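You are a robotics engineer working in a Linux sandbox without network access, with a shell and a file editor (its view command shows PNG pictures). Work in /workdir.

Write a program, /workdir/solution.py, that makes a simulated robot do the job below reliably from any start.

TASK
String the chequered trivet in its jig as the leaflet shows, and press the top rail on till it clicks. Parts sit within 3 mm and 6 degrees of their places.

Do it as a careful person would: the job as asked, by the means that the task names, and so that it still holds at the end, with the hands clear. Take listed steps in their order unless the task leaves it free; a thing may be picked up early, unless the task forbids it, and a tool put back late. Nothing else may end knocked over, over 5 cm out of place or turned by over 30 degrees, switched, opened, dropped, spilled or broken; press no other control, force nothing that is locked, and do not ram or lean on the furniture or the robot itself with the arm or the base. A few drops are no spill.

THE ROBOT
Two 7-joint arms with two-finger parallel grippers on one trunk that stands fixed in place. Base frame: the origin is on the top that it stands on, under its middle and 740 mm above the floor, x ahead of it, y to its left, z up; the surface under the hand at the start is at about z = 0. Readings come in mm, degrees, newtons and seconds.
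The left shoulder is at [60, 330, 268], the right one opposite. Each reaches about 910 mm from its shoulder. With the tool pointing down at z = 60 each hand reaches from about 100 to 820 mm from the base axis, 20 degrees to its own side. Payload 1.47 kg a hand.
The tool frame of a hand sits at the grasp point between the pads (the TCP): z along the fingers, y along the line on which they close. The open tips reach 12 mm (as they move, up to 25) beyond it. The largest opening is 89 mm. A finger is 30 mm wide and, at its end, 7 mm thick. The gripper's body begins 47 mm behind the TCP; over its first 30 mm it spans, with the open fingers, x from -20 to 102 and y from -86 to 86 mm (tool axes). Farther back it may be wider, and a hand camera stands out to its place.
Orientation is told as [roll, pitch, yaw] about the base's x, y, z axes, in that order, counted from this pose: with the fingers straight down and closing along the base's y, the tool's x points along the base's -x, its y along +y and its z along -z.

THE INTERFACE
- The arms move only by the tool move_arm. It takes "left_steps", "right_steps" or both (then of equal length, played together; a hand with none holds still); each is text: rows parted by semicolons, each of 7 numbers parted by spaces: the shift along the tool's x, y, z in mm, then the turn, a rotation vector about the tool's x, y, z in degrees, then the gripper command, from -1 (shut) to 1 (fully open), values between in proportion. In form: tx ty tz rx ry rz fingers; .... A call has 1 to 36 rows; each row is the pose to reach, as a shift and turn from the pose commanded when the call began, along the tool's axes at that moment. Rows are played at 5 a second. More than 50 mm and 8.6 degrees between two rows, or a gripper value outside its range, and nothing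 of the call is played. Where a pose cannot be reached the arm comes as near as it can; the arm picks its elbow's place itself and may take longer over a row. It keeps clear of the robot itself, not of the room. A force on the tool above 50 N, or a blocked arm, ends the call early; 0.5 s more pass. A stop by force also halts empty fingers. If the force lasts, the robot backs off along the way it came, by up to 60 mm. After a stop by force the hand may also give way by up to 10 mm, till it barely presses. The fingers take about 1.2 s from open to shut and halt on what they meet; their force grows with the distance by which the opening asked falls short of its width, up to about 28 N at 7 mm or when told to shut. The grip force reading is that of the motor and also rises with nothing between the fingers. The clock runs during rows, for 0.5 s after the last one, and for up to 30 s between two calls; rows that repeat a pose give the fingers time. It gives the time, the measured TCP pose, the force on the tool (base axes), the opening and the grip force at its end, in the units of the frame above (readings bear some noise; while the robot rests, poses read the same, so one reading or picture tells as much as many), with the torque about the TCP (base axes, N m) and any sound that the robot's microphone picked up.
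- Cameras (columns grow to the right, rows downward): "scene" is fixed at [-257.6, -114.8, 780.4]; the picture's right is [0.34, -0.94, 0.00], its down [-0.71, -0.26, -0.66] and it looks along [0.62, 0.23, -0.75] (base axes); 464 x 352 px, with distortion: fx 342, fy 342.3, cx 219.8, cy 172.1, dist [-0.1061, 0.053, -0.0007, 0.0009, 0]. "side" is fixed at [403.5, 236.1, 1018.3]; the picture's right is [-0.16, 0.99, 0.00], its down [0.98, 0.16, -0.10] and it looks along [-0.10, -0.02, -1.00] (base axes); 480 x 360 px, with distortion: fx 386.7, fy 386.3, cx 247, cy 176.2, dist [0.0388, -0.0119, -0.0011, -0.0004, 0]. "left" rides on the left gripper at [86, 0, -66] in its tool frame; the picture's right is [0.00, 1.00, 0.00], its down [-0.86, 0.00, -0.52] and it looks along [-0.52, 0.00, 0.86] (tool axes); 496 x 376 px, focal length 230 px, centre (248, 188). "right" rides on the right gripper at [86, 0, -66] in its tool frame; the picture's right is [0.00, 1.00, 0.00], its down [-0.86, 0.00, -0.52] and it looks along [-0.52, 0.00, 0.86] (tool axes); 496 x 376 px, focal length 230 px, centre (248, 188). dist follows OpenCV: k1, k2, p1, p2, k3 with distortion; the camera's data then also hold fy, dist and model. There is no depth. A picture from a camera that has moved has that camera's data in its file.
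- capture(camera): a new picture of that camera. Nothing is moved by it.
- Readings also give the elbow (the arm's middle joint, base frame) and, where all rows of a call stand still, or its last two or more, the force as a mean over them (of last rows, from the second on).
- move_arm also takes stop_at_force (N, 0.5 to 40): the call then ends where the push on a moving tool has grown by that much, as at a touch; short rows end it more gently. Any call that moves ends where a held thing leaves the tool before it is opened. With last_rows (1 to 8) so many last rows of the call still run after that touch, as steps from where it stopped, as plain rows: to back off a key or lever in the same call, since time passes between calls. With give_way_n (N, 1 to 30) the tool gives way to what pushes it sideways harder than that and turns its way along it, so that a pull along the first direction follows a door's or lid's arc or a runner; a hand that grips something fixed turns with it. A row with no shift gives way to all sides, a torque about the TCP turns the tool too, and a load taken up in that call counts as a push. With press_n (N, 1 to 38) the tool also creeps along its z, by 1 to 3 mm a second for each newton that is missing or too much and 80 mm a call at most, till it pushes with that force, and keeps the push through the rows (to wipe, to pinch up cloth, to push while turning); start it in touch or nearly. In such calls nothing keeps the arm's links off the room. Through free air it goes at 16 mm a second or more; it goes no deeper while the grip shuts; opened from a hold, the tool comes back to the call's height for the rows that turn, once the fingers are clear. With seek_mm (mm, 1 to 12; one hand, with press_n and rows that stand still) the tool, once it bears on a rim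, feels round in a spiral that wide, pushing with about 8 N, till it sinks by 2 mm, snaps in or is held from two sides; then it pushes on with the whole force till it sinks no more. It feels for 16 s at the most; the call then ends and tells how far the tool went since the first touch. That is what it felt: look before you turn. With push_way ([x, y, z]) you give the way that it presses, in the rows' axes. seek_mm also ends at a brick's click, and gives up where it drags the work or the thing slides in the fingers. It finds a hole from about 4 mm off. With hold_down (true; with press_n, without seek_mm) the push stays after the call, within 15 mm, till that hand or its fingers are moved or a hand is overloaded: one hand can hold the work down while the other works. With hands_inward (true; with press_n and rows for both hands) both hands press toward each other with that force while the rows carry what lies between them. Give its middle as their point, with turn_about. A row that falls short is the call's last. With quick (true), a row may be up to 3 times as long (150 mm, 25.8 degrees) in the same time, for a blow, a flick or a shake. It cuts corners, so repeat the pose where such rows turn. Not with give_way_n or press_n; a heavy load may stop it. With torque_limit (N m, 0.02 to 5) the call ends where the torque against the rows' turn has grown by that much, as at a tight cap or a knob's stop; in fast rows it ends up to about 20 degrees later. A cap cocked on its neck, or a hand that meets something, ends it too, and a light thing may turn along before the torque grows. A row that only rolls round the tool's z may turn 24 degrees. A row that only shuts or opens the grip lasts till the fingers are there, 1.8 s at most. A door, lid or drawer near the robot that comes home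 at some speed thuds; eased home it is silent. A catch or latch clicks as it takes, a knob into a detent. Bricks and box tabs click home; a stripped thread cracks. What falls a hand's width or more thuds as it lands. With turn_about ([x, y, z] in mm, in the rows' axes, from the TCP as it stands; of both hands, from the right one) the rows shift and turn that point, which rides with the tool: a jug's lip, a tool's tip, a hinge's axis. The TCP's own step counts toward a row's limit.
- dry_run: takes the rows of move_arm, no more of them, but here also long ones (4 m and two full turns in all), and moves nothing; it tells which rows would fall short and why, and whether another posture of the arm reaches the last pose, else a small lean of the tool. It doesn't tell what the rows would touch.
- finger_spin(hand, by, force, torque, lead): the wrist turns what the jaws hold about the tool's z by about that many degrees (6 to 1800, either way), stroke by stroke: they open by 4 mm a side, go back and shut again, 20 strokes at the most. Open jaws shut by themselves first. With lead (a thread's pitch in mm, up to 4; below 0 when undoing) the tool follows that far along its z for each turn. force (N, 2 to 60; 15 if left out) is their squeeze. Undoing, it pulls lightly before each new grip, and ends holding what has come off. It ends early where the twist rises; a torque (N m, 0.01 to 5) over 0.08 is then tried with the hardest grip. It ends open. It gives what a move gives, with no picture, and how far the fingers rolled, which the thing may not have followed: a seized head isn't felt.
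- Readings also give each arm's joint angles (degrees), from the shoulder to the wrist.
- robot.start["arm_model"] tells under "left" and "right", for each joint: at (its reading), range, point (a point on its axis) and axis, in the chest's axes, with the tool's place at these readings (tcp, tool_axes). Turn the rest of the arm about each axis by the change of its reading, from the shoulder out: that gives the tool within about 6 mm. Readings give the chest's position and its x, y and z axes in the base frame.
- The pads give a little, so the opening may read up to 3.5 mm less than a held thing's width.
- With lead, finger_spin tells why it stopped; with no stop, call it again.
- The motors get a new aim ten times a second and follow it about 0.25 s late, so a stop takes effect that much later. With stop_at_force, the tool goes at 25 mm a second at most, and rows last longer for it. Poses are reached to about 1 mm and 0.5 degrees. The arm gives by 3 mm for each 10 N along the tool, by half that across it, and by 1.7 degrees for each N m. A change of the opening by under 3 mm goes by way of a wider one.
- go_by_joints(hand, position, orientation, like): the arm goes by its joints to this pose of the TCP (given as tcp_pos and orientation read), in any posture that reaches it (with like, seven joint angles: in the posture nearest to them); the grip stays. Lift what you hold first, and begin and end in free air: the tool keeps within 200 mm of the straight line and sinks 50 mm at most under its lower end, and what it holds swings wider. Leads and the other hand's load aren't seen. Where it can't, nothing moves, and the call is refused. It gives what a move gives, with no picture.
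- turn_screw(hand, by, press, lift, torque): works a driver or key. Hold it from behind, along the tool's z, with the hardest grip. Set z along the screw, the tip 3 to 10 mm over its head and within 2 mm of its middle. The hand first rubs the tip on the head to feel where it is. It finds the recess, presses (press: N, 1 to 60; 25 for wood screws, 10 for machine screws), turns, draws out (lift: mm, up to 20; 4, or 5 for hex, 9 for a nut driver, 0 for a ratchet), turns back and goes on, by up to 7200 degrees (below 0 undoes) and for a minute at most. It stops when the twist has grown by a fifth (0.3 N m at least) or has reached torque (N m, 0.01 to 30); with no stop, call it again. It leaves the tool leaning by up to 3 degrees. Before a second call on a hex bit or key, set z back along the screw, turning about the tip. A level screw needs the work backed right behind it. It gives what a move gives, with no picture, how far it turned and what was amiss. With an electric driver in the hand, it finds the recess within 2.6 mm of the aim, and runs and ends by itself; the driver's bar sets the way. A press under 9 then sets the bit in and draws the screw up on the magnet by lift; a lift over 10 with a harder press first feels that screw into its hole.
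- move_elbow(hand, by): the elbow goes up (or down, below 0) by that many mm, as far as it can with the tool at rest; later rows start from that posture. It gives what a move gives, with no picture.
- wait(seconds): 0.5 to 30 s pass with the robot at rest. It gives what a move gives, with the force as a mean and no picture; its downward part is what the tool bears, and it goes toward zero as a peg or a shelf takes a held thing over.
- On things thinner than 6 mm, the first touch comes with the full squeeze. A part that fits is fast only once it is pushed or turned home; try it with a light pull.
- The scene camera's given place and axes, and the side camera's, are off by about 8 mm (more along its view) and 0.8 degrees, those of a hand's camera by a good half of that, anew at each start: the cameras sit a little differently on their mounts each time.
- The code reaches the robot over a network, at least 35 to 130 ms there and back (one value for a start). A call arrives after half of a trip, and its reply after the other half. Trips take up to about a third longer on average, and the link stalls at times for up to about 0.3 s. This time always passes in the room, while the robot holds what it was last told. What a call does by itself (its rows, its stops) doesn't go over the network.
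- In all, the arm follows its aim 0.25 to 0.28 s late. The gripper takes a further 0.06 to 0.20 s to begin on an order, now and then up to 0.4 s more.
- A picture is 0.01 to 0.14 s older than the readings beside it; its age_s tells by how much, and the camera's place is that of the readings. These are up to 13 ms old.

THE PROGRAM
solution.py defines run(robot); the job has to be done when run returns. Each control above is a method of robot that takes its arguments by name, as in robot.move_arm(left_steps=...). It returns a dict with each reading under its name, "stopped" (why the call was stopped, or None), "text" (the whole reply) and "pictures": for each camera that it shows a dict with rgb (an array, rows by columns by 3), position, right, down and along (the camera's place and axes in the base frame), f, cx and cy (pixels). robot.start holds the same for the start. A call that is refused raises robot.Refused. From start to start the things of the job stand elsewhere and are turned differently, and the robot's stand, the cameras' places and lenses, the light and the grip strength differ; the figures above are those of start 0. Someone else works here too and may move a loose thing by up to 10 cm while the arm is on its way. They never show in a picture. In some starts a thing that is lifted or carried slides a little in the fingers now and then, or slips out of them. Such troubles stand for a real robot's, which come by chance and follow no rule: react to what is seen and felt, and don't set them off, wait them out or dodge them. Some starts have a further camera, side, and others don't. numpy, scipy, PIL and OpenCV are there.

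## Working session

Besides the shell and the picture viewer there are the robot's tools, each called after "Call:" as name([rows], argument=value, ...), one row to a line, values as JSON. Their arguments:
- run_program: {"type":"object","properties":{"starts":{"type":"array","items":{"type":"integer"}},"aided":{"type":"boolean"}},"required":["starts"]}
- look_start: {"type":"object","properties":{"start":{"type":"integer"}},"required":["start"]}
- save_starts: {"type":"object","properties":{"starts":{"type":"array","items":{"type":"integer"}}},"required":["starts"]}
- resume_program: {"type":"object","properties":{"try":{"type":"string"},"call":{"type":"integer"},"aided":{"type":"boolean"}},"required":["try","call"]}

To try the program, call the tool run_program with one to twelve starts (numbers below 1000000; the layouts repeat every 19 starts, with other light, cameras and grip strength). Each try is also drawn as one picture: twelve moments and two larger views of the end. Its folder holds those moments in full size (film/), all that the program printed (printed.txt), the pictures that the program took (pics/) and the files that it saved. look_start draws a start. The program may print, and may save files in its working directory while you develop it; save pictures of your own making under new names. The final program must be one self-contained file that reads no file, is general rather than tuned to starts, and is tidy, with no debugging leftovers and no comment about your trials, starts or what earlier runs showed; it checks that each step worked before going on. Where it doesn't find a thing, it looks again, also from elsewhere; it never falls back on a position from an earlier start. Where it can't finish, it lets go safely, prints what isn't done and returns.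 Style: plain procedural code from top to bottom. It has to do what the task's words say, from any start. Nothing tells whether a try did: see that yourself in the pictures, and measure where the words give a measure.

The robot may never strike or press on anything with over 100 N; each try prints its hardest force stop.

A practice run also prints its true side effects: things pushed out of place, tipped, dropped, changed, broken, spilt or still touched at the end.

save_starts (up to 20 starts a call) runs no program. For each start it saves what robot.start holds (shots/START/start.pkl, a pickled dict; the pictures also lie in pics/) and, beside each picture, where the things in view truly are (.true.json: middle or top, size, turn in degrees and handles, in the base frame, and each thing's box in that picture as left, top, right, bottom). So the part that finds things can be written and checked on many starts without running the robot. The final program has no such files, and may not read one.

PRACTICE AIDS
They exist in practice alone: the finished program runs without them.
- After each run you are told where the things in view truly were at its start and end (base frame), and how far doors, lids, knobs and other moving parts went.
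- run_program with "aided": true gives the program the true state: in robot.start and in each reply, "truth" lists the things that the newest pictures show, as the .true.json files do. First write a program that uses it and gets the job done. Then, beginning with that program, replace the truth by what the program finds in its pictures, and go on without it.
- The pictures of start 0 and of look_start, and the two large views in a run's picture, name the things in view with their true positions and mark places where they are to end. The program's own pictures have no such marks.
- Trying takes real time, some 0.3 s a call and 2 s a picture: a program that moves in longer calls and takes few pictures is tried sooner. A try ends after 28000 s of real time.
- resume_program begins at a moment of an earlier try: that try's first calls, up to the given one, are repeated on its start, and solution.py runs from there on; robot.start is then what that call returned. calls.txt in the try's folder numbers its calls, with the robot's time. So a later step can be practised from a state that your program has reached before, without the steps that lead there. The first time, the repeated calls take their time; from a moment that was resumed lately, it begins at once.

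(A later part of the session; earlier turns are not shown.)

Call:
run_program(starts=[204,205,206,207,208,209,210,211,212,213,214,215])

```text
start 204: the program ran to its end; ended at 614 s after 407 calls; force stops 0; side effects: none; picture: runs/031_start204/film.png
truly, at the start (base frame, mm): rod rail middle [357.0, 151.0, 72.0], turned -72.0 degrees; large pale block middle [180.0, -35.0, 19.0], turned -11.0 degrees; large dark block middle [127.0, 19.0, 10.0], turned 39.0 degrees; large pale block middle [244.0, -186.0, 19.0], turned -136.0 degrees; large dark block middle [344.0, -261.0, 10.0], turned -119.0 degrees; large pale block middle [248.0, 106.0, 19.0], turned 93.0 degrees; large dark block middle [425.0, -161.0, 10.0], turned -177.0 degrees; large pale block middle [488.0, 18.0, 19.0], turned 168.0 degrees; large dark block middle [494.0, -374.0, 10.0], turned 53.0 degrees; large pale block middle [134.0, 201.0, 19.0], turned -97.0 degrees; large dark block middle [486.0, -127.0, 10.0], turned -127.0 degrees; large pale block middle [459.0, 307.0, 19.0], turned 26.0 degrees; large dark block middle [410.0, -30.0, 10.0], turned 174.0 degrees; top rail middle [234.0, -371.0, 10.0], turned -155.0 degrees; rail holder middle [357.0, 151.0, 13.0], turned -72.0 degrees; trivet leaflet middle [619.0, -60.0, 133.0], turned -90.0 degrees
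truly, at the end (base frame, mm): rod rail middle [330.0, -60.0, 68.0], turned -90.0 degrees; large pale block middle [330.0, -108.0, 52.0], turned 91.0 degrees; large dark block middle [330.0, -21.0, 100.0], turned 89.0 degrees; large pale block middle [329.0, -89.0, 52.0], turned -89.0 degrees; large dark block middle [330.0, -99.0, 100.0], turned -89.0 degrees; large pale block middle [330.0, -11.0, 52.0], turned 90.0 degrees; large dark block middle [330.0, -60.0, 62.0], turned -90.0 degrees; large pale block middle [330.0, -69.0, 91.0], turned 90.0 degrees; large dark block middle [330.0, -21.0, 81.0], turned 89.0 degrees; large pale block middle [329.0, -31.0, 52.0], turned -90.0 degrees; large dark block middle [330.0, -98.0, 81.0], turned -89.0 degrees; large pale block middle [330.0, -50.0, 91.0], turned -89.0 degrees; large dark block middle [331.0, -60.0, 43.0], turned -90.0 degrees; top rail middle [330.0, -60.0, 120.0], turned -90.0 degrees; axle middle [460.0, -835.0, 69.0], turned -90.0 degrees; ribbed roller middle [350.0, -845.0, 25.0], turned -90.0 degrees
The trivet is strung and the top rail has clicked.

start 205: the program ran to its end; ended at 620 s after 421 calls; force stops 0; side effects: none; picture: runs/031_start205/film.png
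truly, at the start (base frame, mm): rod rail middle [442.0, 185.0, 72.0], turned -82.0 degrees; large pale block middle [450.0, -4.0, 19.0], turned 76.0 degrees; large dark block middle [158.0, 36.0, 10.0], turned -128.0 degrees; large pale block middle [469.0, 55.0, 19.0], turned -75.0 degrees; large dark block middle [344.0, -419.0, 10.0], turned -169.0 degrees; large pale block middle [390.0, 346.0, 19.0], turned 36.0 degrees; large dark block middle [260.0, -225.0, 10.0], turned 92.0 degrees; large pale block middle [132.0, 124.0, 19.0], turned 48.0 degrees; large dark block middle [449.0, -316.0, 10.0], turned 158.0 degrees; large pale block middle [182.0, -121.0, 19.0], turned -8.0 degrees; large dark block middle [152.0, -428.0, 10.0], turned 36.0 degrees; large pale block middle [325.0, 218.0, 19.0], turned -34.0 degrees; large dark block middle [258.0, -29.0, 10.0], turned -68.0 degrees; top rail middle [311.0, -356.0, 10.0], turned -167.0 degrees; trivet leaflet middle [599.0, -10.0, 133.0], turned -88.0 degrees; rail holder middle [442.0, 185.0, 13.0], turned -82.0 degrees
truly, at the end (base frame, mm): rod rail middle [330.0, -60.0, 68.0], turned -90.0 degrees; large pale block middle [329.0, -109.0, 52.0], turned 90.0 degrees; large dark block middle [330.0, -100.0, 81.0], turned -90.0 degrees; large pale block middle [329.0, -12.0, 52.0], turned -90.0 degrees; large dark block middle [329.0, -21.0, 100.0], turned -90.0 degrees; large pale block middle [330.0, -51.0, 91.0], turned -90.0 degrees; large dark block middle [329.0, -21.0, 81.0], turned 90.0 degrees; large pale block middle [331.0, -70.0, 91.0], turned 90.0 degrees; large dark block middle [331.0, -60.0, 62.0], turned -90.0 degrees; large pale block middle [329.0, -90.0, 52.0], turned 90.0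 degrees; large dark block middle [329.0, -100.0, 100.0], turned -90.0 degrees; large pale block middle [329.0, -31.0, 52.0], turned -90.0 degrees; large dark block middle [330.0, -60.0, 43.0], turned -89.0 degrees; top rail middle [330.0, -60.0, 120.0], turned -90.0 degrees; axle middle [460.0, -835.0, 69.0], turned -90.0 degrees; ribbed roller middle [350.0, -845.0, 25.0], turned -90.0 degrees
Trying again, as the part is no longer where it was seen.
The trivet is strung and the top rail has clicked.

start 206: the program ran to its end; ended at 1643 s after 1155 calls; force stops 0; side effects: none; picture: runs/031_start206/film.png
truly, at the start (base frame, mm): rod rail middle [470.0, 97.0, 72.0], turned -74.0 degrees; large pale block middle [202.0, -21.0, 19.0], turned -20.0 degrees; large dark block middle [287.0, -384.0, 10.0], turned 100.0 degrees; large pale block middle [152.0, 169.0, 19.0], turned 69.0 degrees; large dark block middle [362.0, -354.0, 10.0], turned -107.0 degrees; large pale block middle [235.0, 44.0, 19.0], turned -162.0 degrees; large dark block middle [214.0, -293.0, 10.0], turned -33.0 degrees; large pale block middle [162.0, 89.0, 19.0], turned 98.0 degrees; large dark block middle [342.0, -410.0, 10.0], turned -59.0 degrees; large pale block middle [300.0, 227.0, 19.0], turned 6.0 degrees; large dark block middle [258.0, -201.0, 10.0], turned -114.0 degrees; large pale block middle [418.0, -156.0, 19.0], turned 94.0 degrees; large dark block middle [263.0, -585.0, 10.0], turned -41.0 degrees; top rail middle [202.0, -367.0, 10.0], turned 32.0 degrees; rail holder middle [470.0, 97.0, 13.0], turned -74.0 degrees; trivet leaflet middle [538.0, -242.0, 133.0], turned -90.0 degrees
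truly, at the end (base frame, mm): rod rail middle [330.0, -160.0, 68.0], turned -90.0 degrees; large pale block middle [330.0, -188.0, 52.0], turned -91.0 degrees; large dark block middle [330.0, -199.0, 81.0], turned 89.0 degrees; large pale block middle [331.0, -131.0, 52.0], turned 90.0 degrees; large dark block middle [330.0, -160.0, 62.0], turned -90.0 degrees; large pale block middle [330.0, -169.0, 91.0], turned 90.0 degrees; large dark block middle [330.0, -120.0, 100.0], turned -89.0 degrees; large pale block middle [329.0, -111.0, 52.0], turned 90.0 degrees; large dark block middle [330.0, -199.0, 100.0], turned -91.0 degrees; large pale block middle [329.0, -150.0, 91.0], turned -90.0 degrees; large dark block middle [330.0, -160.0, 43.0], turned -90.0 degrees; large pale block middle [330.0, -208.0, 52.0], turned 90.0 degrees; large dark block middle [330.0, -120.0, 81.0], turned 91.0 degrees; top rail middle [330.0, -160.0, 120.0], turned 90.0 degrees
Trying again, as the rod rail has slid in the fingers.
Trying again, as the part slipped out of the fingers.
Trying again, as the part slipped out of the fingers.
Trying again, as the part slipped out of the fingers.
Trying again, as the part slipped out of the fingers.
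The trivet is strung and the top rail has clicked.

start 207: the program ran to its end; ended at 539 s after 358 calls; force stops 0; side effects: none; picture: runs/031_start207/film.png
truly, at the start (base frame, mm): rod rail middle [410.0, 182.0, 72.0], turned -88.0 degrees; large pale block middle [394.0, 321.0, 19.0], turned -70.0 degrees; large dark block middle [299.0, 126.0, 10.0], turned -163.0 degrees; large pale block middle [416.0, -32.0, 19.0], turned 150.0 degrees; large dark block middle [195.0, -191.0, 10.0], turned -69.0 degrees; large pale block middle [248.0, 121.0, 19.0], turned -114.0 degrees; large dark block middle [226.0, -67.0, 10.0], turned -118.0 degrees; large pale block middle [238.0, 200.0, 19.0], turned 136.0 degrees; large dark block middle [428.0, 54.0, 10.0], turned 77.0 degrees; large pale block middle [465.0, 112.0, 19.0], turned 174.0 degrees; large dark block middle [497.0, -278.0, 10.0], turned 148.0 degrees; large pale block middle [347.0, 173.0, 19.0], turned -31.0 degrees; large dark block middle [321.0, -284.0, 10.0], turned 138.0 degrees; top rail middle [414.0, -218.0, 10.0], turned 96.0 degrees; rail holder middle [410.0, 182.0, 13.0], turned -88.0 degrees; trivet leaflet middle [620.0, 61.0, 133.0], turned -91.0 degrees
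truly, at the end (base frame, mm): rod rail middle [330.0, -10.0, 68.0], turned -90.0 degrees; large pale block middle [330.0, -1.0, 91.0], turned 90.0 degrees; large dark block middle [330.0, -49.0, 81.0], turned 91.0 degrees; large pale block middle [330.0, -59.0, 52.0], turned 90.0 degrees; large dark block middle [330.0, 28.0, 100.0], turned -90.0 degrees; large pale block middle [329.0, -40.0, 52.0], turned -90.0 degrees; large dark block middle [330.0, -11.0, 62.0], turned -90.0 degrees; large pale block middle [330.0, -20.0, 91.0], turned 90.0 degrees; large dark block middle [330.0, -11.0, 43.0], turned 90.0 degrees; large pale block middle [330.0, 38.0, 52.0], turned 90.0 degrees; large dark block middle [330.0, 28.0, 81.0], turned -90.0 degrees; large pale block middle [330.0, 19.0, 52.0], turned -90.0 degrees; large dark block middle [329.0, -50.0, 100.0], turned -89.0 degrees; top rail middle [330.0, -10.0, 120.0], turned 90.0 degrees; axle middle [460.0, -785.0, 69.0], turned -90.0 degrees; axle middle [460.0, -830.0, 69.0], turned -90.0 degrees
Trying again, as the part slipped out of the fingers.
The trivet is strung and the top rail has clicked.

start 208: the program ran to its end; ended at 555 s after 386 calls; force stops 0; side effects: none; picture: runs/031_start208/film.png
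truly, at the start (base frame, mm): rod rail middle [437.0, 147.0, 72.0], turned -109.0 degrees; large pale block middle [55.0, 190.0, 19.0], turned -4.0 degrees; large dark block middle [248.0, 143.0, 10.0], turned -166.0 degrees; large pale block middle [245.0, 72.0, 19.0], turned 138.0 degrees; large dark block middle [456.0, -239.0, 10.0], turned -26.0 degrees; large pale block middle [314.0, 267.0, 19.0], turned -33.0 degrees; large dark block middle [381.0, -219.0, 10.0], turned -87.0 degrees; large pale block middle [240.0, -88.0, 19.0], turned -113.0 degrees; large dark block middle [467.0, -108.0, 10.0], turned -93.0 degrees; large pale block middle [254.0, -40.0, 19.0], turned -21.0 degrees; large dark block middle [166.0, 28.0, 10.0], turned 173.0 degrees; large pale block middle [281.0, 185.0, 19.0], turned 128.0 degrees; large dark block middle [313.0, -173.0, 10.0], turned -129.0 degrees; top rail middle [403.0, -98.0, 10.0], turned 124.0 degrees; rail holder middle [437.0, 147.0, 13.0], turned -109.0 degrees; trivet leaflet middle [610.0, -9.0, 133.0], turned -88.0 degrees
truly, at the end (base frame, mm): rod rail middle [330.0, -10.0, 68.0], turned -90.0 degrees; large pale block middle [330.0, -1.0, 91.0], turned 90.0 degrees; large dark block middle [330.0, -10.0, 43.0], turned -89.0 degrees; large pale block middle [330.0, 38.0, 52.0], turned 90.0 degrees; large dark block middle [330.0, 29.0, 100.0], turned 90.0 degrees; large pale block middle [330.0, -20.0, 91.0], turned -90.0 degrees; large dark block middle [330.0, 28.0, 81.0], turned -90.0 degrees; large pale block middle [329.0, -40.0, 52.0], turned -90.0 degrees; large dark block middle [329.0, -50.0, 100.0], turned -89.0 degrees; large pale block middle [331.0, -59.0, 52.0], turned -90.0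 degrees; large dark block middle [330.0, -50.0, 81.0], turned -89.0 degrees; large pale block middle [330.0, 19.0, 52.0], turned 90.0 degrees; large dark block middle [331.0, -11.0, 62.0], turned -90.0 degrees; top rail middle [330.0, -10.0, 120.0], turned -90.0 degrees; axle middle [460.0, -785.0, 69.0], turned -90.0 degrees; axle middle [460.0, -830.0, 69.0], turned -90.0 degrees
The trivet is strung and the top rail has clicked.

start 209: the program ran to its end; ended at 586 s after 401 calls; force stops 0; side effects: none; picture: runs/031_start209/film.png
truly, at the start (base frame, mm): rod rail middle [523.0, 174.0, 72.0], turned -153.0 degrees; large pale block middle [454.0, 321.0, 19.0], turned -6.0 degrees; large dark block middle [356.0, -28.0, 10.0], turned -130.0 degrees; large pale block middle [389.0, 95.0, 19.0], turned -141.0 degrees; large dark block middle [233.0, -36.0, 10.0], turned 100.0 degrees; large pale block middle [447.0, 224.0, 19.0], turned 42.0 degrees; large dark block middle [328.0, -114.0, 10.0], turned 151.0 degrees; large pale block middle [250.0, 159.0, 19.0], turned 19.0 degrees; large dark block middle [120.0, -119.0, 10.0], turned -163.0 degrees; large pale block middle [350.0, 367.0, 19.0], turned 83.0 degrees; large dark block middle [326.0, 256.0, 10.0], turned -87.0 degrees; large pale block middle [612.0, 308.0, 19.0], turned 83.0 degrees; large dark block middle [255.0, 26.0, 10.0], turned 153.0 degrees; top rail middle [-2.0, 129.0, 10.0], turned 38.0 degrees; trivet leaflet middle [595.0, 14.0, 133.0], turned -134.0 degrees; rail holder middle [523.0, 174.0, 13.0], turned -153.0 degrees
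truly, at the end (base frame, mm): rod rail middle [332.0, 149.0, 68.0], turned -135.0 degrees; large pale block middle [353.0, 169.0, 52.0], turned 46.0 degrees; large dark block middle [304.0, 122.0, 100.0], turned -135.0 degrees; large pale block middle [298.0, 115.0, 52.0], turned -135.0 degrees; large dark block middle [305.0, 122.0, 81.0], turned 45.0 degrees; large pale block middle [367.0, 183.0, 52.0], turned 46.0 degrees; large dark block middle [360.0, 176.0, 81.0], turned -134.0 degrees; large pale block middle [311.0, 129.0, 52.0], turned -134.0 degrees; large dark block middle [361.0, 176.0, 100.0], turned -135.0 degrees; large pale block middle [326.0, 142.0, 91.0], turned 45.0 degrees; large dark block middle [333.0, 149.0, 43.0], turned -135.0 degrees; large pale block middle [340.0, 155.0, 91.0], turned 45.0 degrees; large dark block middle [333.0, 148.0, 62.0], turned -135.0 degrees; top rail middle [332.0, 149.0, 120.0], turned 45.0 degrees; trivet leaflet middle [595.0, 14.0, 133.0], turned -134.0 degrees
Trying again, as the right hand did not get there: .
Trying again, as the left hand did not get there: .
The trivet is strung and the top rail has clicked.

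start 210: the program ran to its end; ended at 595 s after 397 calls; force stops 0; side effects: none; picture: runs/031_start210/film.png
truly, at the start (base frame, mm): rod rail middle [416.0, 228.0, 72.0], turned -79.0 degrees; large pale block middle [157.0, 79.0, 19.0], turned 72.0 degrees; large dark block middle [258.0, -64.0, 10.0], turned -67.0 degrees; large pale block middle [253.0, -11.0, 19.0], turned -161.0 degrees; large dark block middle [156.0, -284.0, 10.0], turned 36.0 degrees; large pale block middle [347.0, 148.0, 19.0], turned -67.0 degrees; large dark block middle [390.0, -152.0, 10.0], turned 168.0 degrees; large pale block middle [195.0, 113.0, 19.0], turned -8.0 degrees; large dark block middle [429.0, -15.0, 10.0], turned -15.0 degrees; large pale block middle [180.0, 12.0, 19.0], turned -72.0 degrees; large dark block middle [135.0, -80.0, 10.0], turned 5.0 degrees; large pale block middle [262.0, 86.0, 19.0], turned -172.0 degrees; large dark block middle [411.0, -209.0, 10.0], turned -60.0 degrees; top rail middle [427.0, -378.0, 10.0], turned 71.0 degrees; rail holder middle [416.0, 228.0, 13.0], turned -79.0 degrees; trivet leaflet middle [592.0, -34.0, 133.0], turned -90.0 degrees
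truly, at the end (base frame, mm): rod rail middle [330.0, -10.0, 68.0], turned -90.0 degrees; large pale block middle [329.0, -1.0, 91.0], turned 91.0 degrees; large dark block middle [329.0, -11.0, 43.0], turned -90.0 degrees; large pale block middle [329.0, -59.0, 52.0], turned -89.0 degrees; large dark block middle [330.0, 28.0, 100.0], turned 90.0 degrees; large pale block middle [329.0, 19.0, 52.0], turned -90.0 degrees; large dark block middle [329.0, -11.0, 62.0], turned 90.0 degrees; large pale block middle [330.0, -21.0, 91.0], turned -90.0 degrees; large dark block middle [329.0, -50.0, 81.0], turned -90.0 degrees; large pale block middle [329.0, 38.0, 52.0], turned -90.0 degrees; large dark block middle [329.0, 28.0, 81.0], turned -90.0 degrees; large pale block middle [329.0, -40.0, 52.0], turned 91.0 degrees; large dark block middle [329.0, -50.0, 100.0], turned 90.0 degrees; top rail middle [330.0, -10.0, 120.0], turned 90.0 degrees; axle middle [460.0, -785.0, 69.0], turned -90.0 degrees; axle middle [460.0, -830.0, 69.0], turned -90.0 degrees
The trivet is strung and the top rail has clicked.

start 211: the program ran to its end; ended at 530 s after 368 calls; force stops 0; side effects: none; picture: runs/031_start211/film.png
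truly, at the start (base frame, mm): rod rail middle [431.0, 191.0, 72.0], turned -88.0 degrees; large pale block middle [445.0, -56.0, 19.0], turned 54.0 degrees; large dark block middle [455.0, -168.0, 10.0], turned 132.0 degrees; large pale block middle [109.0, 180.0, 19.0], turned -101.0 degrees; large dark block middle [441.0, -111.0, 10.0], turned -105.0 degrees; large pale block middle [364.0, 106.0, 19.0], turned -63.0 degrees; large dark block middle [487.0, -251.0, 10.0], turned 50.0 degrees; large pale block middle [433.0, 307.0, 19.0], turned 108.0 degrees; large dark block middle [177.0, -92.0, 10.0], turned -89.0 degrees; large pale block middle [332.0, 174.0, 19.0], turned 156.0 degrees; large dark block middle [334.0, -215.0, 10.0], turned -68.0 degrees; large pale block middle [427.0, 85.0, 19.0], turned -15.0 degrees; large dark block middle [234.0, -267.0, 10.0], turned 86.0 degrees; top rail middle [411.0, -327.0, 10.0], turned -93.0 degrees; rail holder middle [431.0, 191.0, 13.0], turned -88.0 degrees; trivet leaflet middle [608.0, 2.0, 133.0], turned -92.0 degrees
truly, at the end (base frame, mm): rod rail middle [330.0, -10.0, 68.0], turned 90.0 degrees; large pale block middle [330.0, -40.0, 52.0], turned 90.0 degrees; large dark block middle [330.0, -49.0, 81.0], turned 91.0 degrees; large pale block middle [330.0, 20.0, 52.0], turned -90.0 degrees; large dark block middle [331.0, -9.0, 43.0], turned -90.0 degrees; large pale block middle [331.0, -1.0, 91.0], turned -90.0 degrees; large dark block middle [329.0, 29.0, 100.0], turned -90.0 degrees; large pale block middle [330.0, -20.0, 91.0], turned 90.0 degrees; large dark block middle [330.0, -11.0, 62.0], turned -90.0 degrees; large pale block middle [330.0, 39.0, 52.0], turned 90.0 degrees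; large dark block middle [330.0, -49.0, 100.0], turned -90.0 degrees; large pale block middle [330.0, -59.0, 52.0], turned -90.0 degrees; large dark block middle [329.0, 29.0, 81.0], turned 90.0 degrees; top rail middle [330.0, -10.0, 120.0], turned -90.0 degrees; axle middle [460.0, -785.0, 69.0], turned -90.0 degrees; axle middle [460.0, -830.0, 69.0], turned -90.0 degrees
Trying again, as the part slipped out of the fingers.
The trivet is strung and the top rail has clicked.

start 212: the program ran to its end; ended at 560 s after 373 calls; force stops 0; side effects: none; picture: runs/031_start212/film.png
truly, at the start (base frame, mm): rod rail middle [398.0, 356.0, 72.0], turned -103.0 degrees; large pale block middle [206.0, 160.0, 19.0], turned -18.0 degrees; large dark block middle [199.0, -64.0, 10.0], turned 70.0 degrees; large pale block middle [268.0, 235.0, 19.0], turned -8.0 degrees; large dark block middle [444.0, 173.0, 10.0], turned 66.0 degrees; large pale block middle [414.0, 229.0, 19.0], turned -24.0 degrees; large dark block middle [242.0, 75.0, 10.0], turned -66.0 degrees; large pale block middle [343.0, 201.0, 19.0], turned -102.0 degrees; large dark block middle [135.0, 15.0, 10.0], turned 2.0 degrees; large pale block middle [423.0, 19.0, 19.0], turned 168.0 degrees; large dark block middle [208.0, -301.0, 10.0], turned -99.0 degrees; large pale block middle [398.0, 107.0, 19.0], turned 55.0 degrees; large dark block middle [466.0, 72.0, 10.0], turned 129.0 degrees; top rail middle [375.0, -250.0, 10.0], turned 8.0 degrees; trivet leaflet middle [620.0, 86.0, 133.0], turned -89.0 degrees; rail holder middle [398.0, 356.0, 13.0], turned -103.0 degrees
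truly, at the end (base frame, mm): rod rail middle [330.0, 90.0, 68.0], turned -90.0 degrees; large pale block middle [331.0, 139.0, 52.0], turned 90.0 degrees; large dark block middle [331.0, 130.0, 81.0], turned 90.0 degrees; large pale block middle [331.0, 120.0, 52.0], turned -90.0 degrees; large dark block middle [331.0, 52.0, 81.0], turned -89.0 degrees; large pale block middle [331.0, 81.0, 91.0], turned -90.0 degrees; large dark block middle [331.0, 91.0, 43.0], turned -90.0 degrees; large pale block middle [330.0, 100.0, 91.0], turned -90.0 degrees; large dark block middle [331.0, 51.0, 100.0], turned -89.0 degrees; large pale block middle [330.0, 61.0, 52.0], turned 90.0 degrees; large dark block middle [331.0, 129.0, 100.0], turned -90.0 degrees; large pale block middle [331.0, 42.0, 52.0], turned -90.0 degrees; large dark block middle [331.0, 91.0, 62.0], turned 90.0 degrees; top rail middle [330.0, 90.0, 120.0], turned 90.0 degrees; axle middle [460.0, -685.0, 69.0], turned -90.0 degrees; axle middle [460.0, -730.0, 69.0], turned -90.0 degrees
The trivet is strung and the top rail has clicked.

start 213: the program ran to its end; ended at 544 s after 372 calls; force stops 0; side effects: none; picture: runs/031_start213/film.png
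truly, at the start (base frame, mm): rod rail middle [329.0, 171.0, 72.0], turned -112.0 degrees; large pale block middle [119.0, -76.0, 19.0], turned -114.0 degrees; large dark block middle [379.0, -259.0, 10.0], turned -65.0 degrees; large pale block middle [394.0, -74.0, 19.0], turned -38.0 degrees; large dark block middle [215.0, -97.0, 10.0], turned -153.0 degrees; large pale block middle [215.0, 75.0, 19.0], turned -162.0 degrees; large dark block middle [318.0, -244.0, 10.0], turned -175.0 degrees; large pale block middle [242.0, 150.0, 19.0], turned -103.0 degrees; large dark block middle [486.0, -323.0, 10.0], turned -42.0 degrees; large pale block middle [355.0, -71.0, 19.0], turned -164.0 degrees; large dark block middle [362.0, -342.0, 10.0], turned -84.0 degrees; large pale block middle [276.0, 313.0, 19.0], turned 67.0 degrees; large dark block middle [405.0, 9.0, 10.0], turned -17.0 degrees; top rail middle [328.0, -443.0, 10.0], turned -79.0 degrees; rail holder middle [329.0, 171.0, 13.0], turned -112.0 degrees; trivet leaflet middle [572.0, -22.0, 133.0], turned -91.0 degrees
truly, at the end (base frame, mm): rod rail middle [280.0, -60.0, 68.0], turned -90.0 degrees; large pale block middle [279.0, -12.0, 52.0], turned -90.0 degrees; large dark block middle [279.0, -99.0, 100.0], turned -90.0 degrees; large pale block middle [279.0, -89.0, 52.0], turned 90.0 degrees; large dark block middle [280.0, -60.0, 43.0], turned -90.0 degrees; large pale block middle [279.0, -31.0, 52.0], turned -90.0 degrees; large dark block middle [279.0, -99.0, 81.0], turned -90.0 degrees; large pale block middle [279.0, -69.0, 91.0], turned -90.0 degrees; large dark block middle [279.0, -21.0, 100.0], turned 90.0 degrees; large pale block middle [279.0, -108.0, 52.0], turned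 -90.0 degrees; large dark block middle [279.0, -21.0, 81.0], turned -90.0 degrees; large pale block middle [279.0, -50.0, 91.0], turned 90.0 degrees; large dark block middle [279.0, -60.0, 62.0], turned -90.0 degrees; top rail middle [280.0, -60.0, 120.0], turned 90.0 degrees; axle middle [410.0, -835.0, 69.0], turned -90.0 degrees; axle middle [410.0, -880.0, 69.0], turned -90.0 degrees
Trying again, as the part is no longer where it was seen.
The trivet is strung and the top rail has clicked.

start 214: the program ran to its end; ended at 493 s after 335 calls; force stops 0; side effects: none; picture: runs/031_start214/film.png
truly, at the start (base frame, mm): rod rail middle [452.0, 157.0, 72.0], turned -87.0 degrees; large pale block middle [366.0, 131.0, 19.0], turned 32.0 degrees; large dark block middle [441.0, -361.0, 10.0], turned 6.0 degrees; large pale block middle [314.0, 216.0, 19.0], turned -16.0 degrees; large dark block middle [401.0, -43.0, 10.0], turned 73.0 degrees; large pale block middle [480.0, -45.0, 19.0], turned -73.0 degrees; large dark block middle [419.0, -125.0, 10.0], turned -12.0 degrees; large pale block middle [211.0, -173.0, 19.0], turned 79.0 degrees; large dark block middle [270.0, -288.0, 10.0], turned 5.0 degrees; large pale block middle [467.0, -2.0, 19.0], turned -50.0 degrees; large dark block middle [147.0, -144.0, 10.0], turned -173.0 degrees; large pale block middle [334.0, 289.0, 19.0], turned -157.0 degrees; large dark block middle [212.0, -51.0, 10.0], turned -179.0 degrees; top rail middle [388.0, -317.0, 10.0], turned -176.0 degrees; rail holder middle [452.0, 157.0, 13.0], turned -87.0 degrees; trivet leaflet middle [622.0, -39.0, 133.0], turned -90.0 degrees
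truly, at the end (base frame, mm): rod rail middle [330.0, -60.0, 68.0], turned -90.0 degrees; large pale block middle [330.0, -31.0, 52.0], turned 90.0 degrees; large dark block middle [330.0, -21.0, 100.0], turned 90.0 degrees; large pale block middle [331.0, -70.0, 91.0], turned -90.0 degrees; large dark block middle [330.0, -60.0, 43.0], turned 90.0 degrees; large pale block middle [330.0, -12.0, 52.0], turned -90.0 degrees; large dark block middle [330.0, -60.0, 62.0], turned -90.0 degrees; large pale block middle [330.0, -90.0, 52.0], turned 90.0 degrees; large dark block middle [330.0, -21.0, 81.0], turned 90.0 degrees; large pale block middle [330.0, -109.0, 52.0], turned -90.0 degrees; large dark block middle [330.0, -100.0, 100.0], turned -90.0 degrees; large pale block middle [331.0, -51.0, 91.0], turned 90.0 degrees; large dark block middle [330.0, -100.0, 81.0], turned -90.0 degrees; top rail middle [330.0, -60.0, 120.0], turned -90.0 degrees; axle middle [460.0, -835.0, 69.0], turned -90.0 degrees; ribbed roller middle [350.0, -845.0, 25.0], turned -90.0 degrees
The trivet is strung and the top rail has clicked.

start 215: the program ran to its end; ended at 562 s after 398 calls; force stops 0; side effects: none; picture: runs/031_start215/film.png
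truly, at the start (base frame, mm): rod rail middle [386.0, 269.0, 72.0], turned -108.0 degrees; large pale block middle [474.0, 395.0, 19.0], turned -38.0 degrees; large dark block middle [416.0, 71.0, 10.0], turned -39.0 degrees; large pale block middle [248.0, 278.0, 19.0], turned 101.0 degrees; large dark block middle [463.0, 13.0, 10.0], turned 8.0 degrees; large pale block middle [241.0, 172.0, 19.0], turned -145.0 degrees; large dark block middle [280.0, -255.0, 10.0], turned 103.0 degrees; large pale block middle [199.0, 20.0, 19.0], turned 12.0 degrees; large dark block middle [248.0, 67.0, 10.0], turned -131.0 degrees; large pale block middle [208.0, 339.0, 19.0], turned -37.0 degrees; large dark block middle [339.0, -169.0, 10.0], turned 97.0 degrees; large pale block middle [426.0, 395.0, 19.0], turned -138.0 degrees; large dark block middle [470.0, -62.0, 10.0], turned 145.0 degrees; top rail middle [147.0, -190.0, 10.0], turned 8.0 degrees; trivet leaflet middle [607.0, 50.0, 133.0], turned -89.0 degrees; rail holder middle [386.0, 269.0, 13.0], turned -108.0 degrees
truly, at the end (base frame, mm): rod rail middle [330.0, 40.0, 68.0], turned -90.0 degrees; large pale block middle [329.0, 50.0, 91.0], turned -90.0 degrees; large dark block middle [330.0, 41.0, 62.0], turned -90.0 degrees; large pale block middle [330.0, 90.0, 52.0], turned 90.0 degrees; large dark block middle [330.0, 2.0, 81.0], turned 90.0 degrees; large pale block middle [330.0, 12.0, 52.0], turned -90.0 degrees; large dark block middle [330.0, 79.0, 100.0], turned 90.0 degrees; large pale block middle [330.0, -8.0, 52.0], turned 90.0 degrees; large dark block middle [329.0, 41.0, 43.0], turned -90.0 degrees; large pale block middle [330.0, 70.0, 52.0], turned -90.0 degrees; large dark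 block middle [330.0, 80.0, 81.0], turned 91.0 degrees; large pale block middle [330.0, 31.0, 91.0], turned 90.0 degrees; large dark block middle [330.0, 2.0, 100.0], turned 90.0 degrees; top rail middle [330.0, 40.0, 120.0], turned 90.0 degrees; axle middle [460.0, -735.0, 69.0], turned -90.0 degrees; axle middle [460.0, -780.0, 69.0], turned -90.0 degrees
Trying again, as the right hand did not get there: .
The trivet is strung and the top rail has clicked.
```

```bash
cd /workdir; ls runs/031_start206; grep -v -E " dry | capture |#[0-9]+ mv|elbow|truth|plan_fitting" runs/031_start206/out.txt | cut -c1-150 | awk '{k=$2" "$3; if(k!=last) print; last=k}' | grep -v -E "find_strays.*= \(\)|>> release|<< do_step|slide_home|find_rods|>> look_at|>> thread" | sed -n 1,140p
```

```text
calls.txt
film
film.png
out.txt
pics
printed.txt
solution.py
truth.pkl
0 << find_leaflet (.,.,.,.) = ([444.0 -252.0 269.8],1.0)
0 >> park right
28 >> park left
55 << adjust_cameras (8) = ({left:[-3.9 -4.5 -5.3 -0.4 0.6 0.0],right:[6.1 -3.5 5.3 -0.3 -0.2 0.1]},0.25)
55 << find_leaflet (10) = ([441.3 -241.6 270.2],1.0)
55 << survey = None
55 jig <jig [329.7 -160.1 7.0] y90 h14 m0.00 d0 t0> 89.72851021310291 leaflet [441.3 -241.6 270.2] holder <holder [469.3 97.3 9.0] y106 h18 m0.92 d0 t
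55 parts <pale [299.0 229.2 19.5] y3 h39 m0.97 d765 t0> <pale [149.4 171.4 19.5] y71 h39 m0.95 d961 t0> <pale [159.0 90.8 19.5] y99 h39 m0.94 d908 t0>
55 >> do_step <rod rail 0.0 14.0>
55 << choose_part rod rail = <rod rail [469.3 97.3 72.0] y106 h108 m0.00 d0 t0>
68 << look_at_rod_rail . <rod rail [469.3 97.3 72.0] y106 h108 m0.00 d0 t1> = <rod rail [470.0 97.8 72.0] y106 h108 m0.00 d0 t1>
68 << look_closely . <rod rail [469.3 97.3 72.0] y106 h108 m0.00 d0 t1> = <rod rail [470.0 97.8 72.0] y106 h108 m0.00 d0 t1>
68 >> grip right <rod rail [470.0 97.8 72.0] y106 h108 m0.00 d0 t1> [470.0 97.8 83.0 0.0 0.0 105.7] 24.00 3
77 >> carry_rod_rail right [329.7 -160.1 127.0 0.0 0.0 89.7]
79 !! carry_rod_rail Setback('the rod rail has slid in the fingers')
79 >> recover
79 >> set_aside right 70
81 >> put_down right [368.9 60.0 134.2 0.0 -0.1 141.6] 70
94 << look_at_rod_rail . <rod rail [369.3 58.8 54.0] y141 h108 m0.00 d0 t0> = <rod rail [369.3 58.8 54.0] y141 h108 m0.00 d0 t0>
94 >> inspect [368.8 59.9 175.0] 300 (<jig [329.7 -160.1 7.0] y90 h14 m0.00 d0 t0>)
96 << choose_part rod rail = <rod rail [369.3 58.8 54.0] y141 h108 m0.00 d0 t0>
98 << look_at_rod_rail . <rod rail [369.7 58.6 54.0] y141 h108 m0.00 d0 t1> = <rod rail [369.7 58.6 54.0] y141 h108 m0.00 d0 t1>
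98 << look_closely . <rod rail [369.7 58.6 54.0] y141 h108 m0.00 d0 t1> = <rod rail [369.7 58.6 54.0] y141 h108 m0.00 d0 t1>
98 >> grip right <rod rail [369.7 58.6 54.0] y141 h108 m0.00 d0 t1> [369.7 58.6 65.0 0.0 0.0 141.0] 24.00 3
107 >> carry_rod_rail right [329.7 -160.1 127.0 0.0 0.0 89.7]
120 >> fit_rod_rail right <rod rail 0.0 14.0>
147 >> do_step <pale -48.75 33.4>
147 << choose_part pale = <pale [418.6 -157.0 19.5] y95 h39 m0.93 d877 t0>
149 << look_closely . <pale [418.6 -157.0 19.5] y95 h39 m0.93 d877 t1> = <pale [416.9 -157.1 19.5] y95 h39 m0.94 d353 t1>
149 >> grip right <pale [416.9 -157.1 19.5] y95 h39 m0.94 d353 t1> [416.9 -157.1 45.0 0.0 0.0 94.8] 19.00 12
171 >> do_step <pale -29.25 33.4>
171 << choose_part pale = <pale [200.6 -21.2 19.5] y160 h39 m0.95 d601 t0>
174 << look_closely . <pale [200.6 -21.2 19.5] y160 h39 m0.95 d601 t1> = <pale [201.3 -21.6 19.5] y160 h39 m0.89 d392 t1>
174 >> grip right <pale [201.3 -21.6 19.5] y160 h39 m0.89 d392 t1> [193.3 -18.7 45.0 0.0 0.0 160.2] 24.00 12
197 >> do_step <pale 48.75 33.4>
197 << choose_part pale = <pale [235.0 44.1 19.5] y18 h39 m0.96 d355 t0>
201 << look_closely . <pale [235.0 44.1 19.5] y18 h39 m0.96 d355 t1> = <pale [235.0 44.2 19.5] y20 h39 m0.94 d346 t1>
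201 >> grip right <pale [235.0 44.2 19.5] y20 h39 m0.94 d346 t1> [235.0 44.2 45.0 0.0 0.0 200.3] 24.00 12
213 >> recover
228 << press_home right <pale 48.75 33.4> = False
228 >> inspect [329.4 -111.3 183.7] 300 (<jig [329.7 -160.1 7.0] y90 h14 m0.00 d0 t0>)
230 << choose_part pale = <pale [161.1 89.5 19.5] y98 h39 m0.92 d1199 t0>
234 << look_closely . <pale [161.1 89.5 19.5] y98 h39 m0.92 d1199 t1> = <pale [161.2 89.3 19.5] y98 h39 m0.95 d336 t1>
234 >> grip right <pale [161.2 89.3 19.5] y98 h39 m0.95 d336 t1> [161.2 89.3 45.0 0.0 0.0 278.0] 24.00 12
258 >> do_step <pale 29.25 33.4>
258 << choose_part pale = <pale [151.8 169.1 19.5] y69 h39 m0.93 d284 t0>
261 << look_closely . <pale [151.8 169.1 19.5] y69 h39 m0.93 d284 t1> = <pale [151.7 169.2 19.5] y71 h39 m0.95 d327 t1>
261 >> grip right <pale [151.7 169.2 19.5] y71 h39 m0.95 d327 t1> [149.0 161.2 45.0 0.0 0.0 251.1] 24.00 12
283 >> do_step <dark 0.0 33.4>
283 << choose_part dark = <dark [255.4 -202.2 9.7] y66 h19 m0.94 d485 t0>
286 << look_closely . <dark [255.4 -202.2 9.7] y66 h19 m0.94 d485 t1> = <dark [257.5 -201.1 9.7] y65 h19 m0.97 d276 t1>
286 >> shift_part <dark [257.5 -201.1 9.7] y65 h19 m0.97 d276 t1>
286 >> park right
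303 >> grip left <dark [257.5 -201.1 9.7] y65 h19 m0.97 d276 t1> [253.3 -210.2 30.7 0.0 0.0 245.4] 21.00 12.00
311 >> put_down left [200.0 -103.8 30.7 0.0 0.0 199.1]
321 >> inspect [209.4 -100.6 9.7] 300 (<jig [329.7 -160.1 7.0] y90 h14 m0.00 d0 t0>)
322 << find_strays . <jig [329.7 -160.1 7.0] y90 h14 m0.00 d0 t0> = (<stray [321.8 -64.9 20.0] y0 h12 m0.00 d0 t0>)
322 >> drag <stray [321.8 -64.9 20.0] y0 h12 m0.00 d0 t0>
322 >> park left
353 << choose_part dark = <dark [207.7 -101.7 9.7] y19 h19 m0.96 d472 t0>
357 << look_closely . <dark [207.7 -101.7 9.7] y19 h19 m0.96 d472 t1> = <dark [210.5 -102.2 9.7] y19 h19 m0.85 d461 t1>
357 >> grip right <dark [210.5 -102.2 9.7] y19 h19 m0.85 d461 t1> [210.5 -102.2 28.0 0.0 0.0 199.1] 24.00 12
378 >> do_step <dark 0.0 52.8>
378 << choose_part dark = <dark [361.0 -355.4 9.7] y72 h19 m0.93 d1365 t0>
380 << look_closely . <dark [361.0 -355.4 9.7] y72 h19 m0.93 d1365 t1> = <dark [361.5 -353.8 9.7] y72 h19 m0.93 d352 t1>
380 >> grip right <dark [361.5 -353.8 9.7] y72 h19 m0.93 d352 t1> [361.5 -353.8 28.0 0.0 0.0 252.1] 24.00 12
402 >> do_step <pale -9.75 72.2>
402 << choose_part pale = <pale [333.8 -33.0 6.0] y134 h12 m0.86 d755 t0>
403 << look_closely . <pale [333.8 -33.0 6.0] y134 h12 m0.86 d755 t1> = <pale [334.2 -32.1 6.0] y134 h12 m0.89 d577 t1>
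403 >> shift_part <pale [334.2 -32.1 6.0] y134 h12 m0.89 d577 t1>
408 >> grip right <pale [334.2 -32.1 6.0] y134 h12 m0.89 d577 t1> [327.5 -25.2 32.7 0.0 -30.0 314.0] 28.40 19.40
415 >> put_down right [194.6 92.7 29.2 0.0 60.0 345.8]
427 >> inspect [168.6 99.3 19.5] 300 (<jig [329.7 -160.1 7.0] y90 h14 m0.00 d0 t0>)
429 << choose_part pale = <pale [167.7 99.0 19.5] y76 h39 m0.78 d617 t0>
432 << look_closely . <pale [167.7 99.0 19.5] y76 h39 m0.78 d617 t1> = <pale [169.0 98.7 19.5] y76 h39 m0.90 d398 t1>
432 >> grip right <pale [169.0 98.7 19.5] y76 h39 m0.90 d398 t1> [169.0 98.7 45.0 0.0 0.0 255.7] 24.00 12
453 >> do_step <pale 9.75 72.2>
453 << choose_part pale = <pale [298.9 226.6 19.5] y6 h39 m0.98 d538 t0>
456 << look_closely . <pale [298.9 226.6 19.5] y6 h39 m0.98 d538 t1> = <pale [297.2 227.2 19.5] y4 h39 m0.95 d348 t1>
456 >> grip right <pale [297.2 227.2 19.5] y4 h39 m0.95 d348 t1> [288.7 226.6 45.0 0.0 0.0 3.9] 24.00 12
478 >> do_step <dark -39.0 72.2>
478 << choose_part dark = <dark [284.6 -383.7 9.7] y100 h19 m0.78 d1908 t0>
481 << look_closely . <dark [284.6 -383.7 9.7] y100 h19 m0.78 d1908 t1> = <dark [286.4 -383.5 9.7] y100 h19 m0.93 d359 t1>
481 >> grip right <dark [286.4 -383.5 9.7] y100 h19 m0.93 d359 t1> [286.4 -383.5 28.0 0.0 0.0 279.6] 24.00 12
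502 >> do_step <dark -39.0 91.6>
502 << choose_part dark = <dark [213.3 -292.1 9.7] y146 h19 m0.87 d869 t0>
502 >> park right
518 << look_closely . <dark [213.3 -292.1 9.7] y146 h19 m0.87 d869 t1> = <dark [214.4 -293.3 9.7] y147 h19 m0.98 d287 t1>
518 >> shift_part <dark [214.4 -293.3 9.7] y147 h19 m0.98 d287 t1>
518 >> park left
529 >> grip right <dark [214.4 -293.3 9.7] y147 h19 m0.98 d287 t1> [219.3 -296.5 32.2 0.0 -40.0 146.5] 21.00 12.00
537 >> put_down right [214.9 -58.9 32.2 0.0 -40.0 196.0]
550 >> inspect [209.3 -60.6 9.7] 300 (<jig [329.7 -160.1 7.0] y90 h14 m0.00 d0 t0>)
554 << choose_part dark = <dark [208.2 -59.3 9.7] y16 h19 m0.96 d361 t0>
556 << look_closely . <dark [208.2 -59.3 9.7] y16 h19 m0.96 d372 t1> = <dark [209.5 -59.6 9.7] y16 h19 m0.62 d1172 t1>
556 >> grip right <dark [209.5 -59.6 9.7] y16 h19 m0.62 d1172 t1> [209.5 -59.6 28.0 0.0 0.0 196.3] 24.00 12
569 >> recover
582 << press_home right <dark -39.0 91.6> = False
582 >> inspect [329.9 -199.2 165.0] 300 (<jig [329.7 -160.1 7.0] y90 h14 m0.00 d0 t0>)
584 << find_strays . <jig [329.7 -160.1 7.0] y90 h14 m0.00 d0 t0> = (<stray [304.8 -170.2 20.0] y0 h12 m0.00 d0 t0>)
584 >> drag <stray [304.8 -170.2 20.0] y0 h12 m0.00 d0 t0>
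584 >> park right
617 << choose_part dark = <dark [340.7 -409.2 9.7] y122 h19 m0.86 d1037 t0>
617 >> park left
628 << look_closely . <dark [340.7 -409.2 9.7] y122 h19 m0.86 d1037 t1> = <dark [341.6 -411.1 9.7] y121 h19 m0.90 d395 t1>
628 >> grip right <dark [341.6 -411.1 9.7] y121 h19 m0.90 d395 t1> [341.6 -411.1 28.0 0.0 0.0 121.2] 24.00 12
660 >> do_step <dark 39.0 72.2>
662 << choose_part dark = <dark [255.5 -185.7 6.0] y107 h12 m0.97 d345 t0>
664 << look_closely . <dark [255.5 -185.7 6.0] y107 h12 m0.97 d345 t1> = <dark [254.3 -184.9 6.0] y108 h12 m0.98 d270 t1>
664 >> shift_part <dark [254.3 -184.9 6.0] y108 h12 m0.98 d270 t1>
672 >> grip right <dark [254.3 -184.9 6.0] y108 h12 m0.98 d270 t1> [251.4 -175.7 32.7 0.0 -30.0 287.7] 28.40 19.40
679 >> put_down right [329.4 -366.8 29.2 0.0 60.0 267.9]
694 >> inspect [330.4 -340.1 19.5] 300 (<jig [329.7 -160.1 7.0] y90 h14 m0.00 d0 t0>)
697 << choose_part dark = <dark [330.9 -340.9 19.5] y-2 h39 m0.98 d312 t0>
698 << look_closely . <dark [330.9 -340.9 19.5] y-2 h39 m0.98 d312 t1> = <dark [331.0 -341.1 19.5] y-2 h39 m0.99 d272 t1>
698 >> shift_part <dark [331.0 -341.1 19.5] y-2 h39 m0.99 d272 t1>
706 >> grip right <dark [331.0 -341.1 19.5] y-2 h39 m0.99 d272 t1> [330.1 -363.7 38.7 0.0 -30.0 87.6] 28.40 19.40
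713 >> put_down right [324.6 -438.3 28.7 0.0 60.0 251.6]
732 >> inspect [330.7 -420.1 6.0] 300 (<jig [329.7 -160.1 7.0] y90 h14 m0.00 d0 t0>)
736 << choose_part dark = <dark [260.4 -586.2 9.7] y140 h19 m0.86 d753 t0>
740 << look_closely . <dark [260.4 -586.2 9.7] y140 h19 m0.86 d753 t1> = <dark [262.0 -585.3 9.7] y139 h19 m0.81 d528 t1>
740 >> grip right <dark [262.0 -585.3 9.7] y139 h19 m0.81 d528 t1> [262.0 -585.3 28.0 0.0 0.0 139.0] 24.00 12
765 >> do_step <dark 39.0 91.6>
766 << choose_part dark = <dark [331.2 -417.5 6.0] y71 h12 m0.98 d316 t0>
770 << look_closely . <dark [331.2 -417.5 6.0] y71 h12 m0.98 d316 t1> = <dark [331.9 -417.7 6.0] y71 h12 m0.98 d270 t1>
770 >> shift_part <dark [331.9 -417.7 6.0] y71 h12 m0.98 d270 t1>
778 >> grip right <dark [331.9 -417.7 6.0] y71 h12 m0.98 d270 t1> [328.7 -426.8 32.7 0.0 -30.0 70.6] 28.40 19.40
784 >> put_down right [369.5 -366.7 29.2 0.0 60.0 268.2]
802 >> inspect [370.4 -339.9 19.5] 300 (<jig [329.7 -160.1 7.0] y90 h14 m0.00 d0 t0>)
806 << choose_part dark = <dark [369.2 -340.6 19.5] y-1 h39 m0.96 d325 t0>
807 << look_closely . <dark [369.2 -340.6 19.5] y-1 h39 m0.96 d325 t1> = <dark [369.8 -340.6 19.5] y-2 h39 m0.99 d270 t1>
807 >> shift_part <dark [369.8 -340.6 19.5] y-2 h39 m0.99 d270 t1>
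814 >> grip right <dark [369.8 -340.6 19.5] y-2 h39 m0.99 d270 t1> [369.2 -363.3 38.7 0.0 -30.0 88.5] 28.40 19.40
821 >> put_down right [324.6 -438.3 28.7 0.0 60.0 251.6]
836 >> inspect [330.7 -420.1 6.0] 300 (<jig [329.7 -160.1 7.0] y90 h14 m0.00 d0 t0>)
839 << choose_part dark = <dark [330.3 -420.3 6.0] y72 h12 m0.99 d305 t0>
840 << look_closely . <dark [330.3 -420.3 6.0] y72 h12 m0.99 d305 t1> = <dark [330.1 -419.7 6.0] y72 h12 m0.99 d265 t1>
840 >> shift_part <dark [330.1 -419.7 6.0] y72 h12 m0.99 d265 t1>
848 >> grip right <dark [330.1 -419.7 6.0] y72 h12 m0.99 d265 t1> [327.1 -428.9 32.7 0.0 -30.0 71.8] 28.40 19.40
854 >> put_down right [369.5 -366.7 29.2 0.0 60.0 268.2]
```

```bash
cd /workdir && awk '$1>=698 && $1<=706' runs/031_start206/out.txt | cut -c1-230; grep -E ">> grip|>> put_down|!!|>> recover|>> do_step" runs/031_start206/out.txt | awk '$1>850' | cut -c1-140
```

```text
698   #477 mv r 1 [329.8, -401.8, 177.3] [-0.1, 20.2, -92.4] F [0.2, 0.3, -0.1] gap 23.6 J [0, -32, -27, 153, 5, 64, -113]   
698   #478 capture {'camera': 'right'}
698 << look_closely . <dark [330.9 -340.9 19.5] y-2 h39 m0.98 d312 t1> = <dark [331.0 -341.1 19.5] y-2 h39 m0.99 d272 t1>
698 >> shift_part <dark [331.0 -341.1 19.5] y-2 h39 m0.99 d272 t1>
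698   #479 dry every row is in reach
698   #480 dry every row is in reach
702   #481 mv r 14 [330.0, -381.4, 135.9] [0.3, -5.7, 174.4] F [0.5, 0.1, 0.3] gap 28.5 J [-22, -28, 12, 158, 6, 55, -10]   
706   #482 mv r 13 [330.4, -362.9, 97.4] [0.2, -30.0, 87.3] F [0.8, 0.0, 0.3] gap 28.5 J [-36, -16, 10, 158, 36, 57, 41]   
706 >> grip right <dark [331.0 -341.1 19.5] y-2 h39 m0.99 d272 t1> [330.1 -363.7 38.7 0.0 -30.0 87.6] 28.40 19.40
706   #483 mv r 1 [330.0, -363.1, 97.6] [0.1, -29.9, 87.4] F [0.4, 0.4, -0.7] gap 28.5 J [-36, -16, 10, 158, 36, 57, 41]   
854 >> put_down right [369.5 -366.7 29.2 0.0 60.0 268.2]
883 >> grip right <dark [370.9 -340.1 19.5] y178 h39 m0.98 d275 t1> [370.1 -362.8 38.7 0.0 -30.0 448.0] 28.40 19.40
890 >> put_down right [324.6 -438.3 28.7 0.0 60.0 251.6]
918 >> grip right <dark [328.4 -419.8 6.0] y72 h12 m0.99 d266 t1> [325.4 -429.0 32.7 0.0 -30.0 71.6] 28.40 19.40
924 >> put_down right [369.5 -366.7 29.2 0.0 60.0 268.2]
953 >> grip right <dark [370.1 -340.6 19.5] y-2 h39 m0.99 d270 t1> [369.4 -363.2 38.7 0.0 -30.0 88.3] 28.40 19.40
961 >> put_down right [324.6 -438.3 28.7 0.0 60.0 251.6]
988 >> grip right <dark [329.8 -420.1 6.0] y71 h12 m0.98 d270 t1> [326.7 -429.2 32.7 0.0 -30.0 71.2] 28.40 19.40
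995 >> put_down right [369.5 -366.7 29.2 0.0 60.0 268.2]
1023 >> grip right <dark [372.3 -341.0 19.5] y-1 h39 m0.98 d276 t1> [371.8 -363.7 38.7 0.0 -30.0 88.6] 28.40 19.40
1030 >> put_down right [324.6 -438.3 28.7 0.0 60.0 251.6]
1057 >> grip right <dark [328.6 -419.8 6.0] y71 h12 m0.98 d273 t1> [325.5 -428.9 32.7 0.0 -30.0 71.1] 28.40 19.40
1064 >> put_down right [369.5 -366.7 29.2 0.0 60.0 268.2]
1093 >> grip right <dark [369.9 -340.3 19.5] y-2 h39 m0.99 d269 t1> [369.2 -363.0 38.7 0.0 -30.0 88.3] 28.40 19.40
1100 >> put_down right [324.6 -438.3 28.7 0.0 60.0 251.6]
1128 >> grip right <dark [331.0 -419.4 6.0] y71 h12 m0.99 d268 t1> [327.9 -428.6 32.7 0.0 -30.0 71.1] 28.40 19.40
1135 >> put_down right [369.5 -366.7 29.2 0.0 60.0 268.2]
1164 >> grip right <dark [369.3 -337.9 19.5] y-2 h39 m0.99 d272 t1> [368.7 -360.6 38.7 0.0 -30.0 88.3] 28.40 19.40
1171 >> put_down right [324.6 -438.3 28.7 0.0 60.0 251.6]
1180 !! put_down Setback('the part slipped out of the fingers')
1180 !! shift_part Setback('the part slipped out of the fingers')
1180 >> recover
1195 >> grip right <dark [321.6 -507.4 6.0] y42 h12 m0.96 d291 t1> [314.4 -513.9 32.7 0.0 -30.0 42.1] 28.40 19.40
1204 >> put_down right [325.7 -406.4 29.2 0.0 60.0 259.5]
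1228 >> grip right <dark [330.1 -379.9 19.5] y169 h39 m0.98 d279 t1> [334.4 -357.7 38.7 0.0 -30.0 258.8] 28.40 19.40
1236 >> put_down right [322.5 -477.4 28.7 0.0 60.0 244.3]
1257 >> grip right <dark [330.3 -460.0 6.0] y64 h12 m0.99 d269 t1> [326.1 -468.7 32.7 0.0 -30.0 64.3] 28.40 19.40
1264 >> put_down right [329.4 -366.8 29.2 0.0 60.0 267.9]
1292 >> grip right <dark [329.4 -341.0 19.5] y-3 h39 m0.97 d282 t1> [328.4 -363.6 38.7 0.0 -30.0 87.3] 28.40 19.40
1300 >> put_down right [324.6 -438.3 28.7 0.0 60.0 251.6]
1327 >> grip right <dark [329.4 -420.3 6.0] y71 h12 m0.98 d271 t1> [326.3 -429.5 32.7 0.0 -30.0 71.0] 28.40 19.40
1334 >> put_down right [369.5 -366.7 29.2 0.0 60.0 268.2]
1362 >> grip right <dark [370.5 -340.7 19.5] y-2 h39 m0.98 d271 t1> [369.8 -363.3 38.7 0.0 -30.0 88.3] 28.40 19.40
1370 >> put_down right [324.6 -438.3 28.7 0.0 60.0 251.6]
1398 >> grip right <dark [329.6 -420.1 6.0] y71 h12 m0.99 d267 t1> [326.5 -429.3 32.7 0.0 -30.0 71.4] 28.40 19.40
1405 >> put_down right [369.5 -366.7 29.2 0.0 60.0 268.2]
1433 >> grip right <dark [370.3 -340.1 19.5] y-2 h39 m0.98 d275 t1> [369.4 -362.7 38.7 0.0 -30.0 87.8] 28.40 19.40
1441 >> put_down right [324.6 -438.3 28.7 0.0 60.0 251.6]
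1469 >> grip right <dark [329.9 -417.0 6.0] y71 h12 m0.98 d273 t1> [326.8 -426.1 32.7 0.0 -30.0 71.4] 28.40 19.40
1476 >> put_down right [369.5 -366.7 29.2 0.0 60.0 268.2]
1504 >> grip right <dark [370.6 -340.8 19.5] y-2 h39 m0.99 d273 t1> [369.9 -363.4 38.7 0.0 -30.0 88.2] 28.40 19.40
1511 >> put_down right [324.6 -438.3 28.7 0.0 60.0 251.6]
1514 !! put_down Setback('the part slipped out of the fingers')
1514 !! shift_part Setback('the part slipped out of the fingers')
1514 >> recover
1526 >> grip right <dark [324.3 -295.2 9.7] y5 h19 m0.85 d454 t1> [324.3 -295.2 28.0 0.0 0.0 184.8] 24.00 12
1548 >> do_step <top rail 0.0 111.0>
1574 >> grip right <top rail [202.6 -367.9 9.7] y32 h19 m0.98 d283 t1> [237.5 -346.4 32.9 0.0 -28.0 211.7] 21.00 12.00
1582 >> put_down right [311.0 -424.5 32.9 0.0 -28.0 240.6]
1596 >> grip right <top rail [292.2 -460.3 9.7] y60 h19 m0.98 d292 t1> [292.2 -460.3 28.0 0.0 0.0 240.0] 24.00 12
1636 >> recover
```

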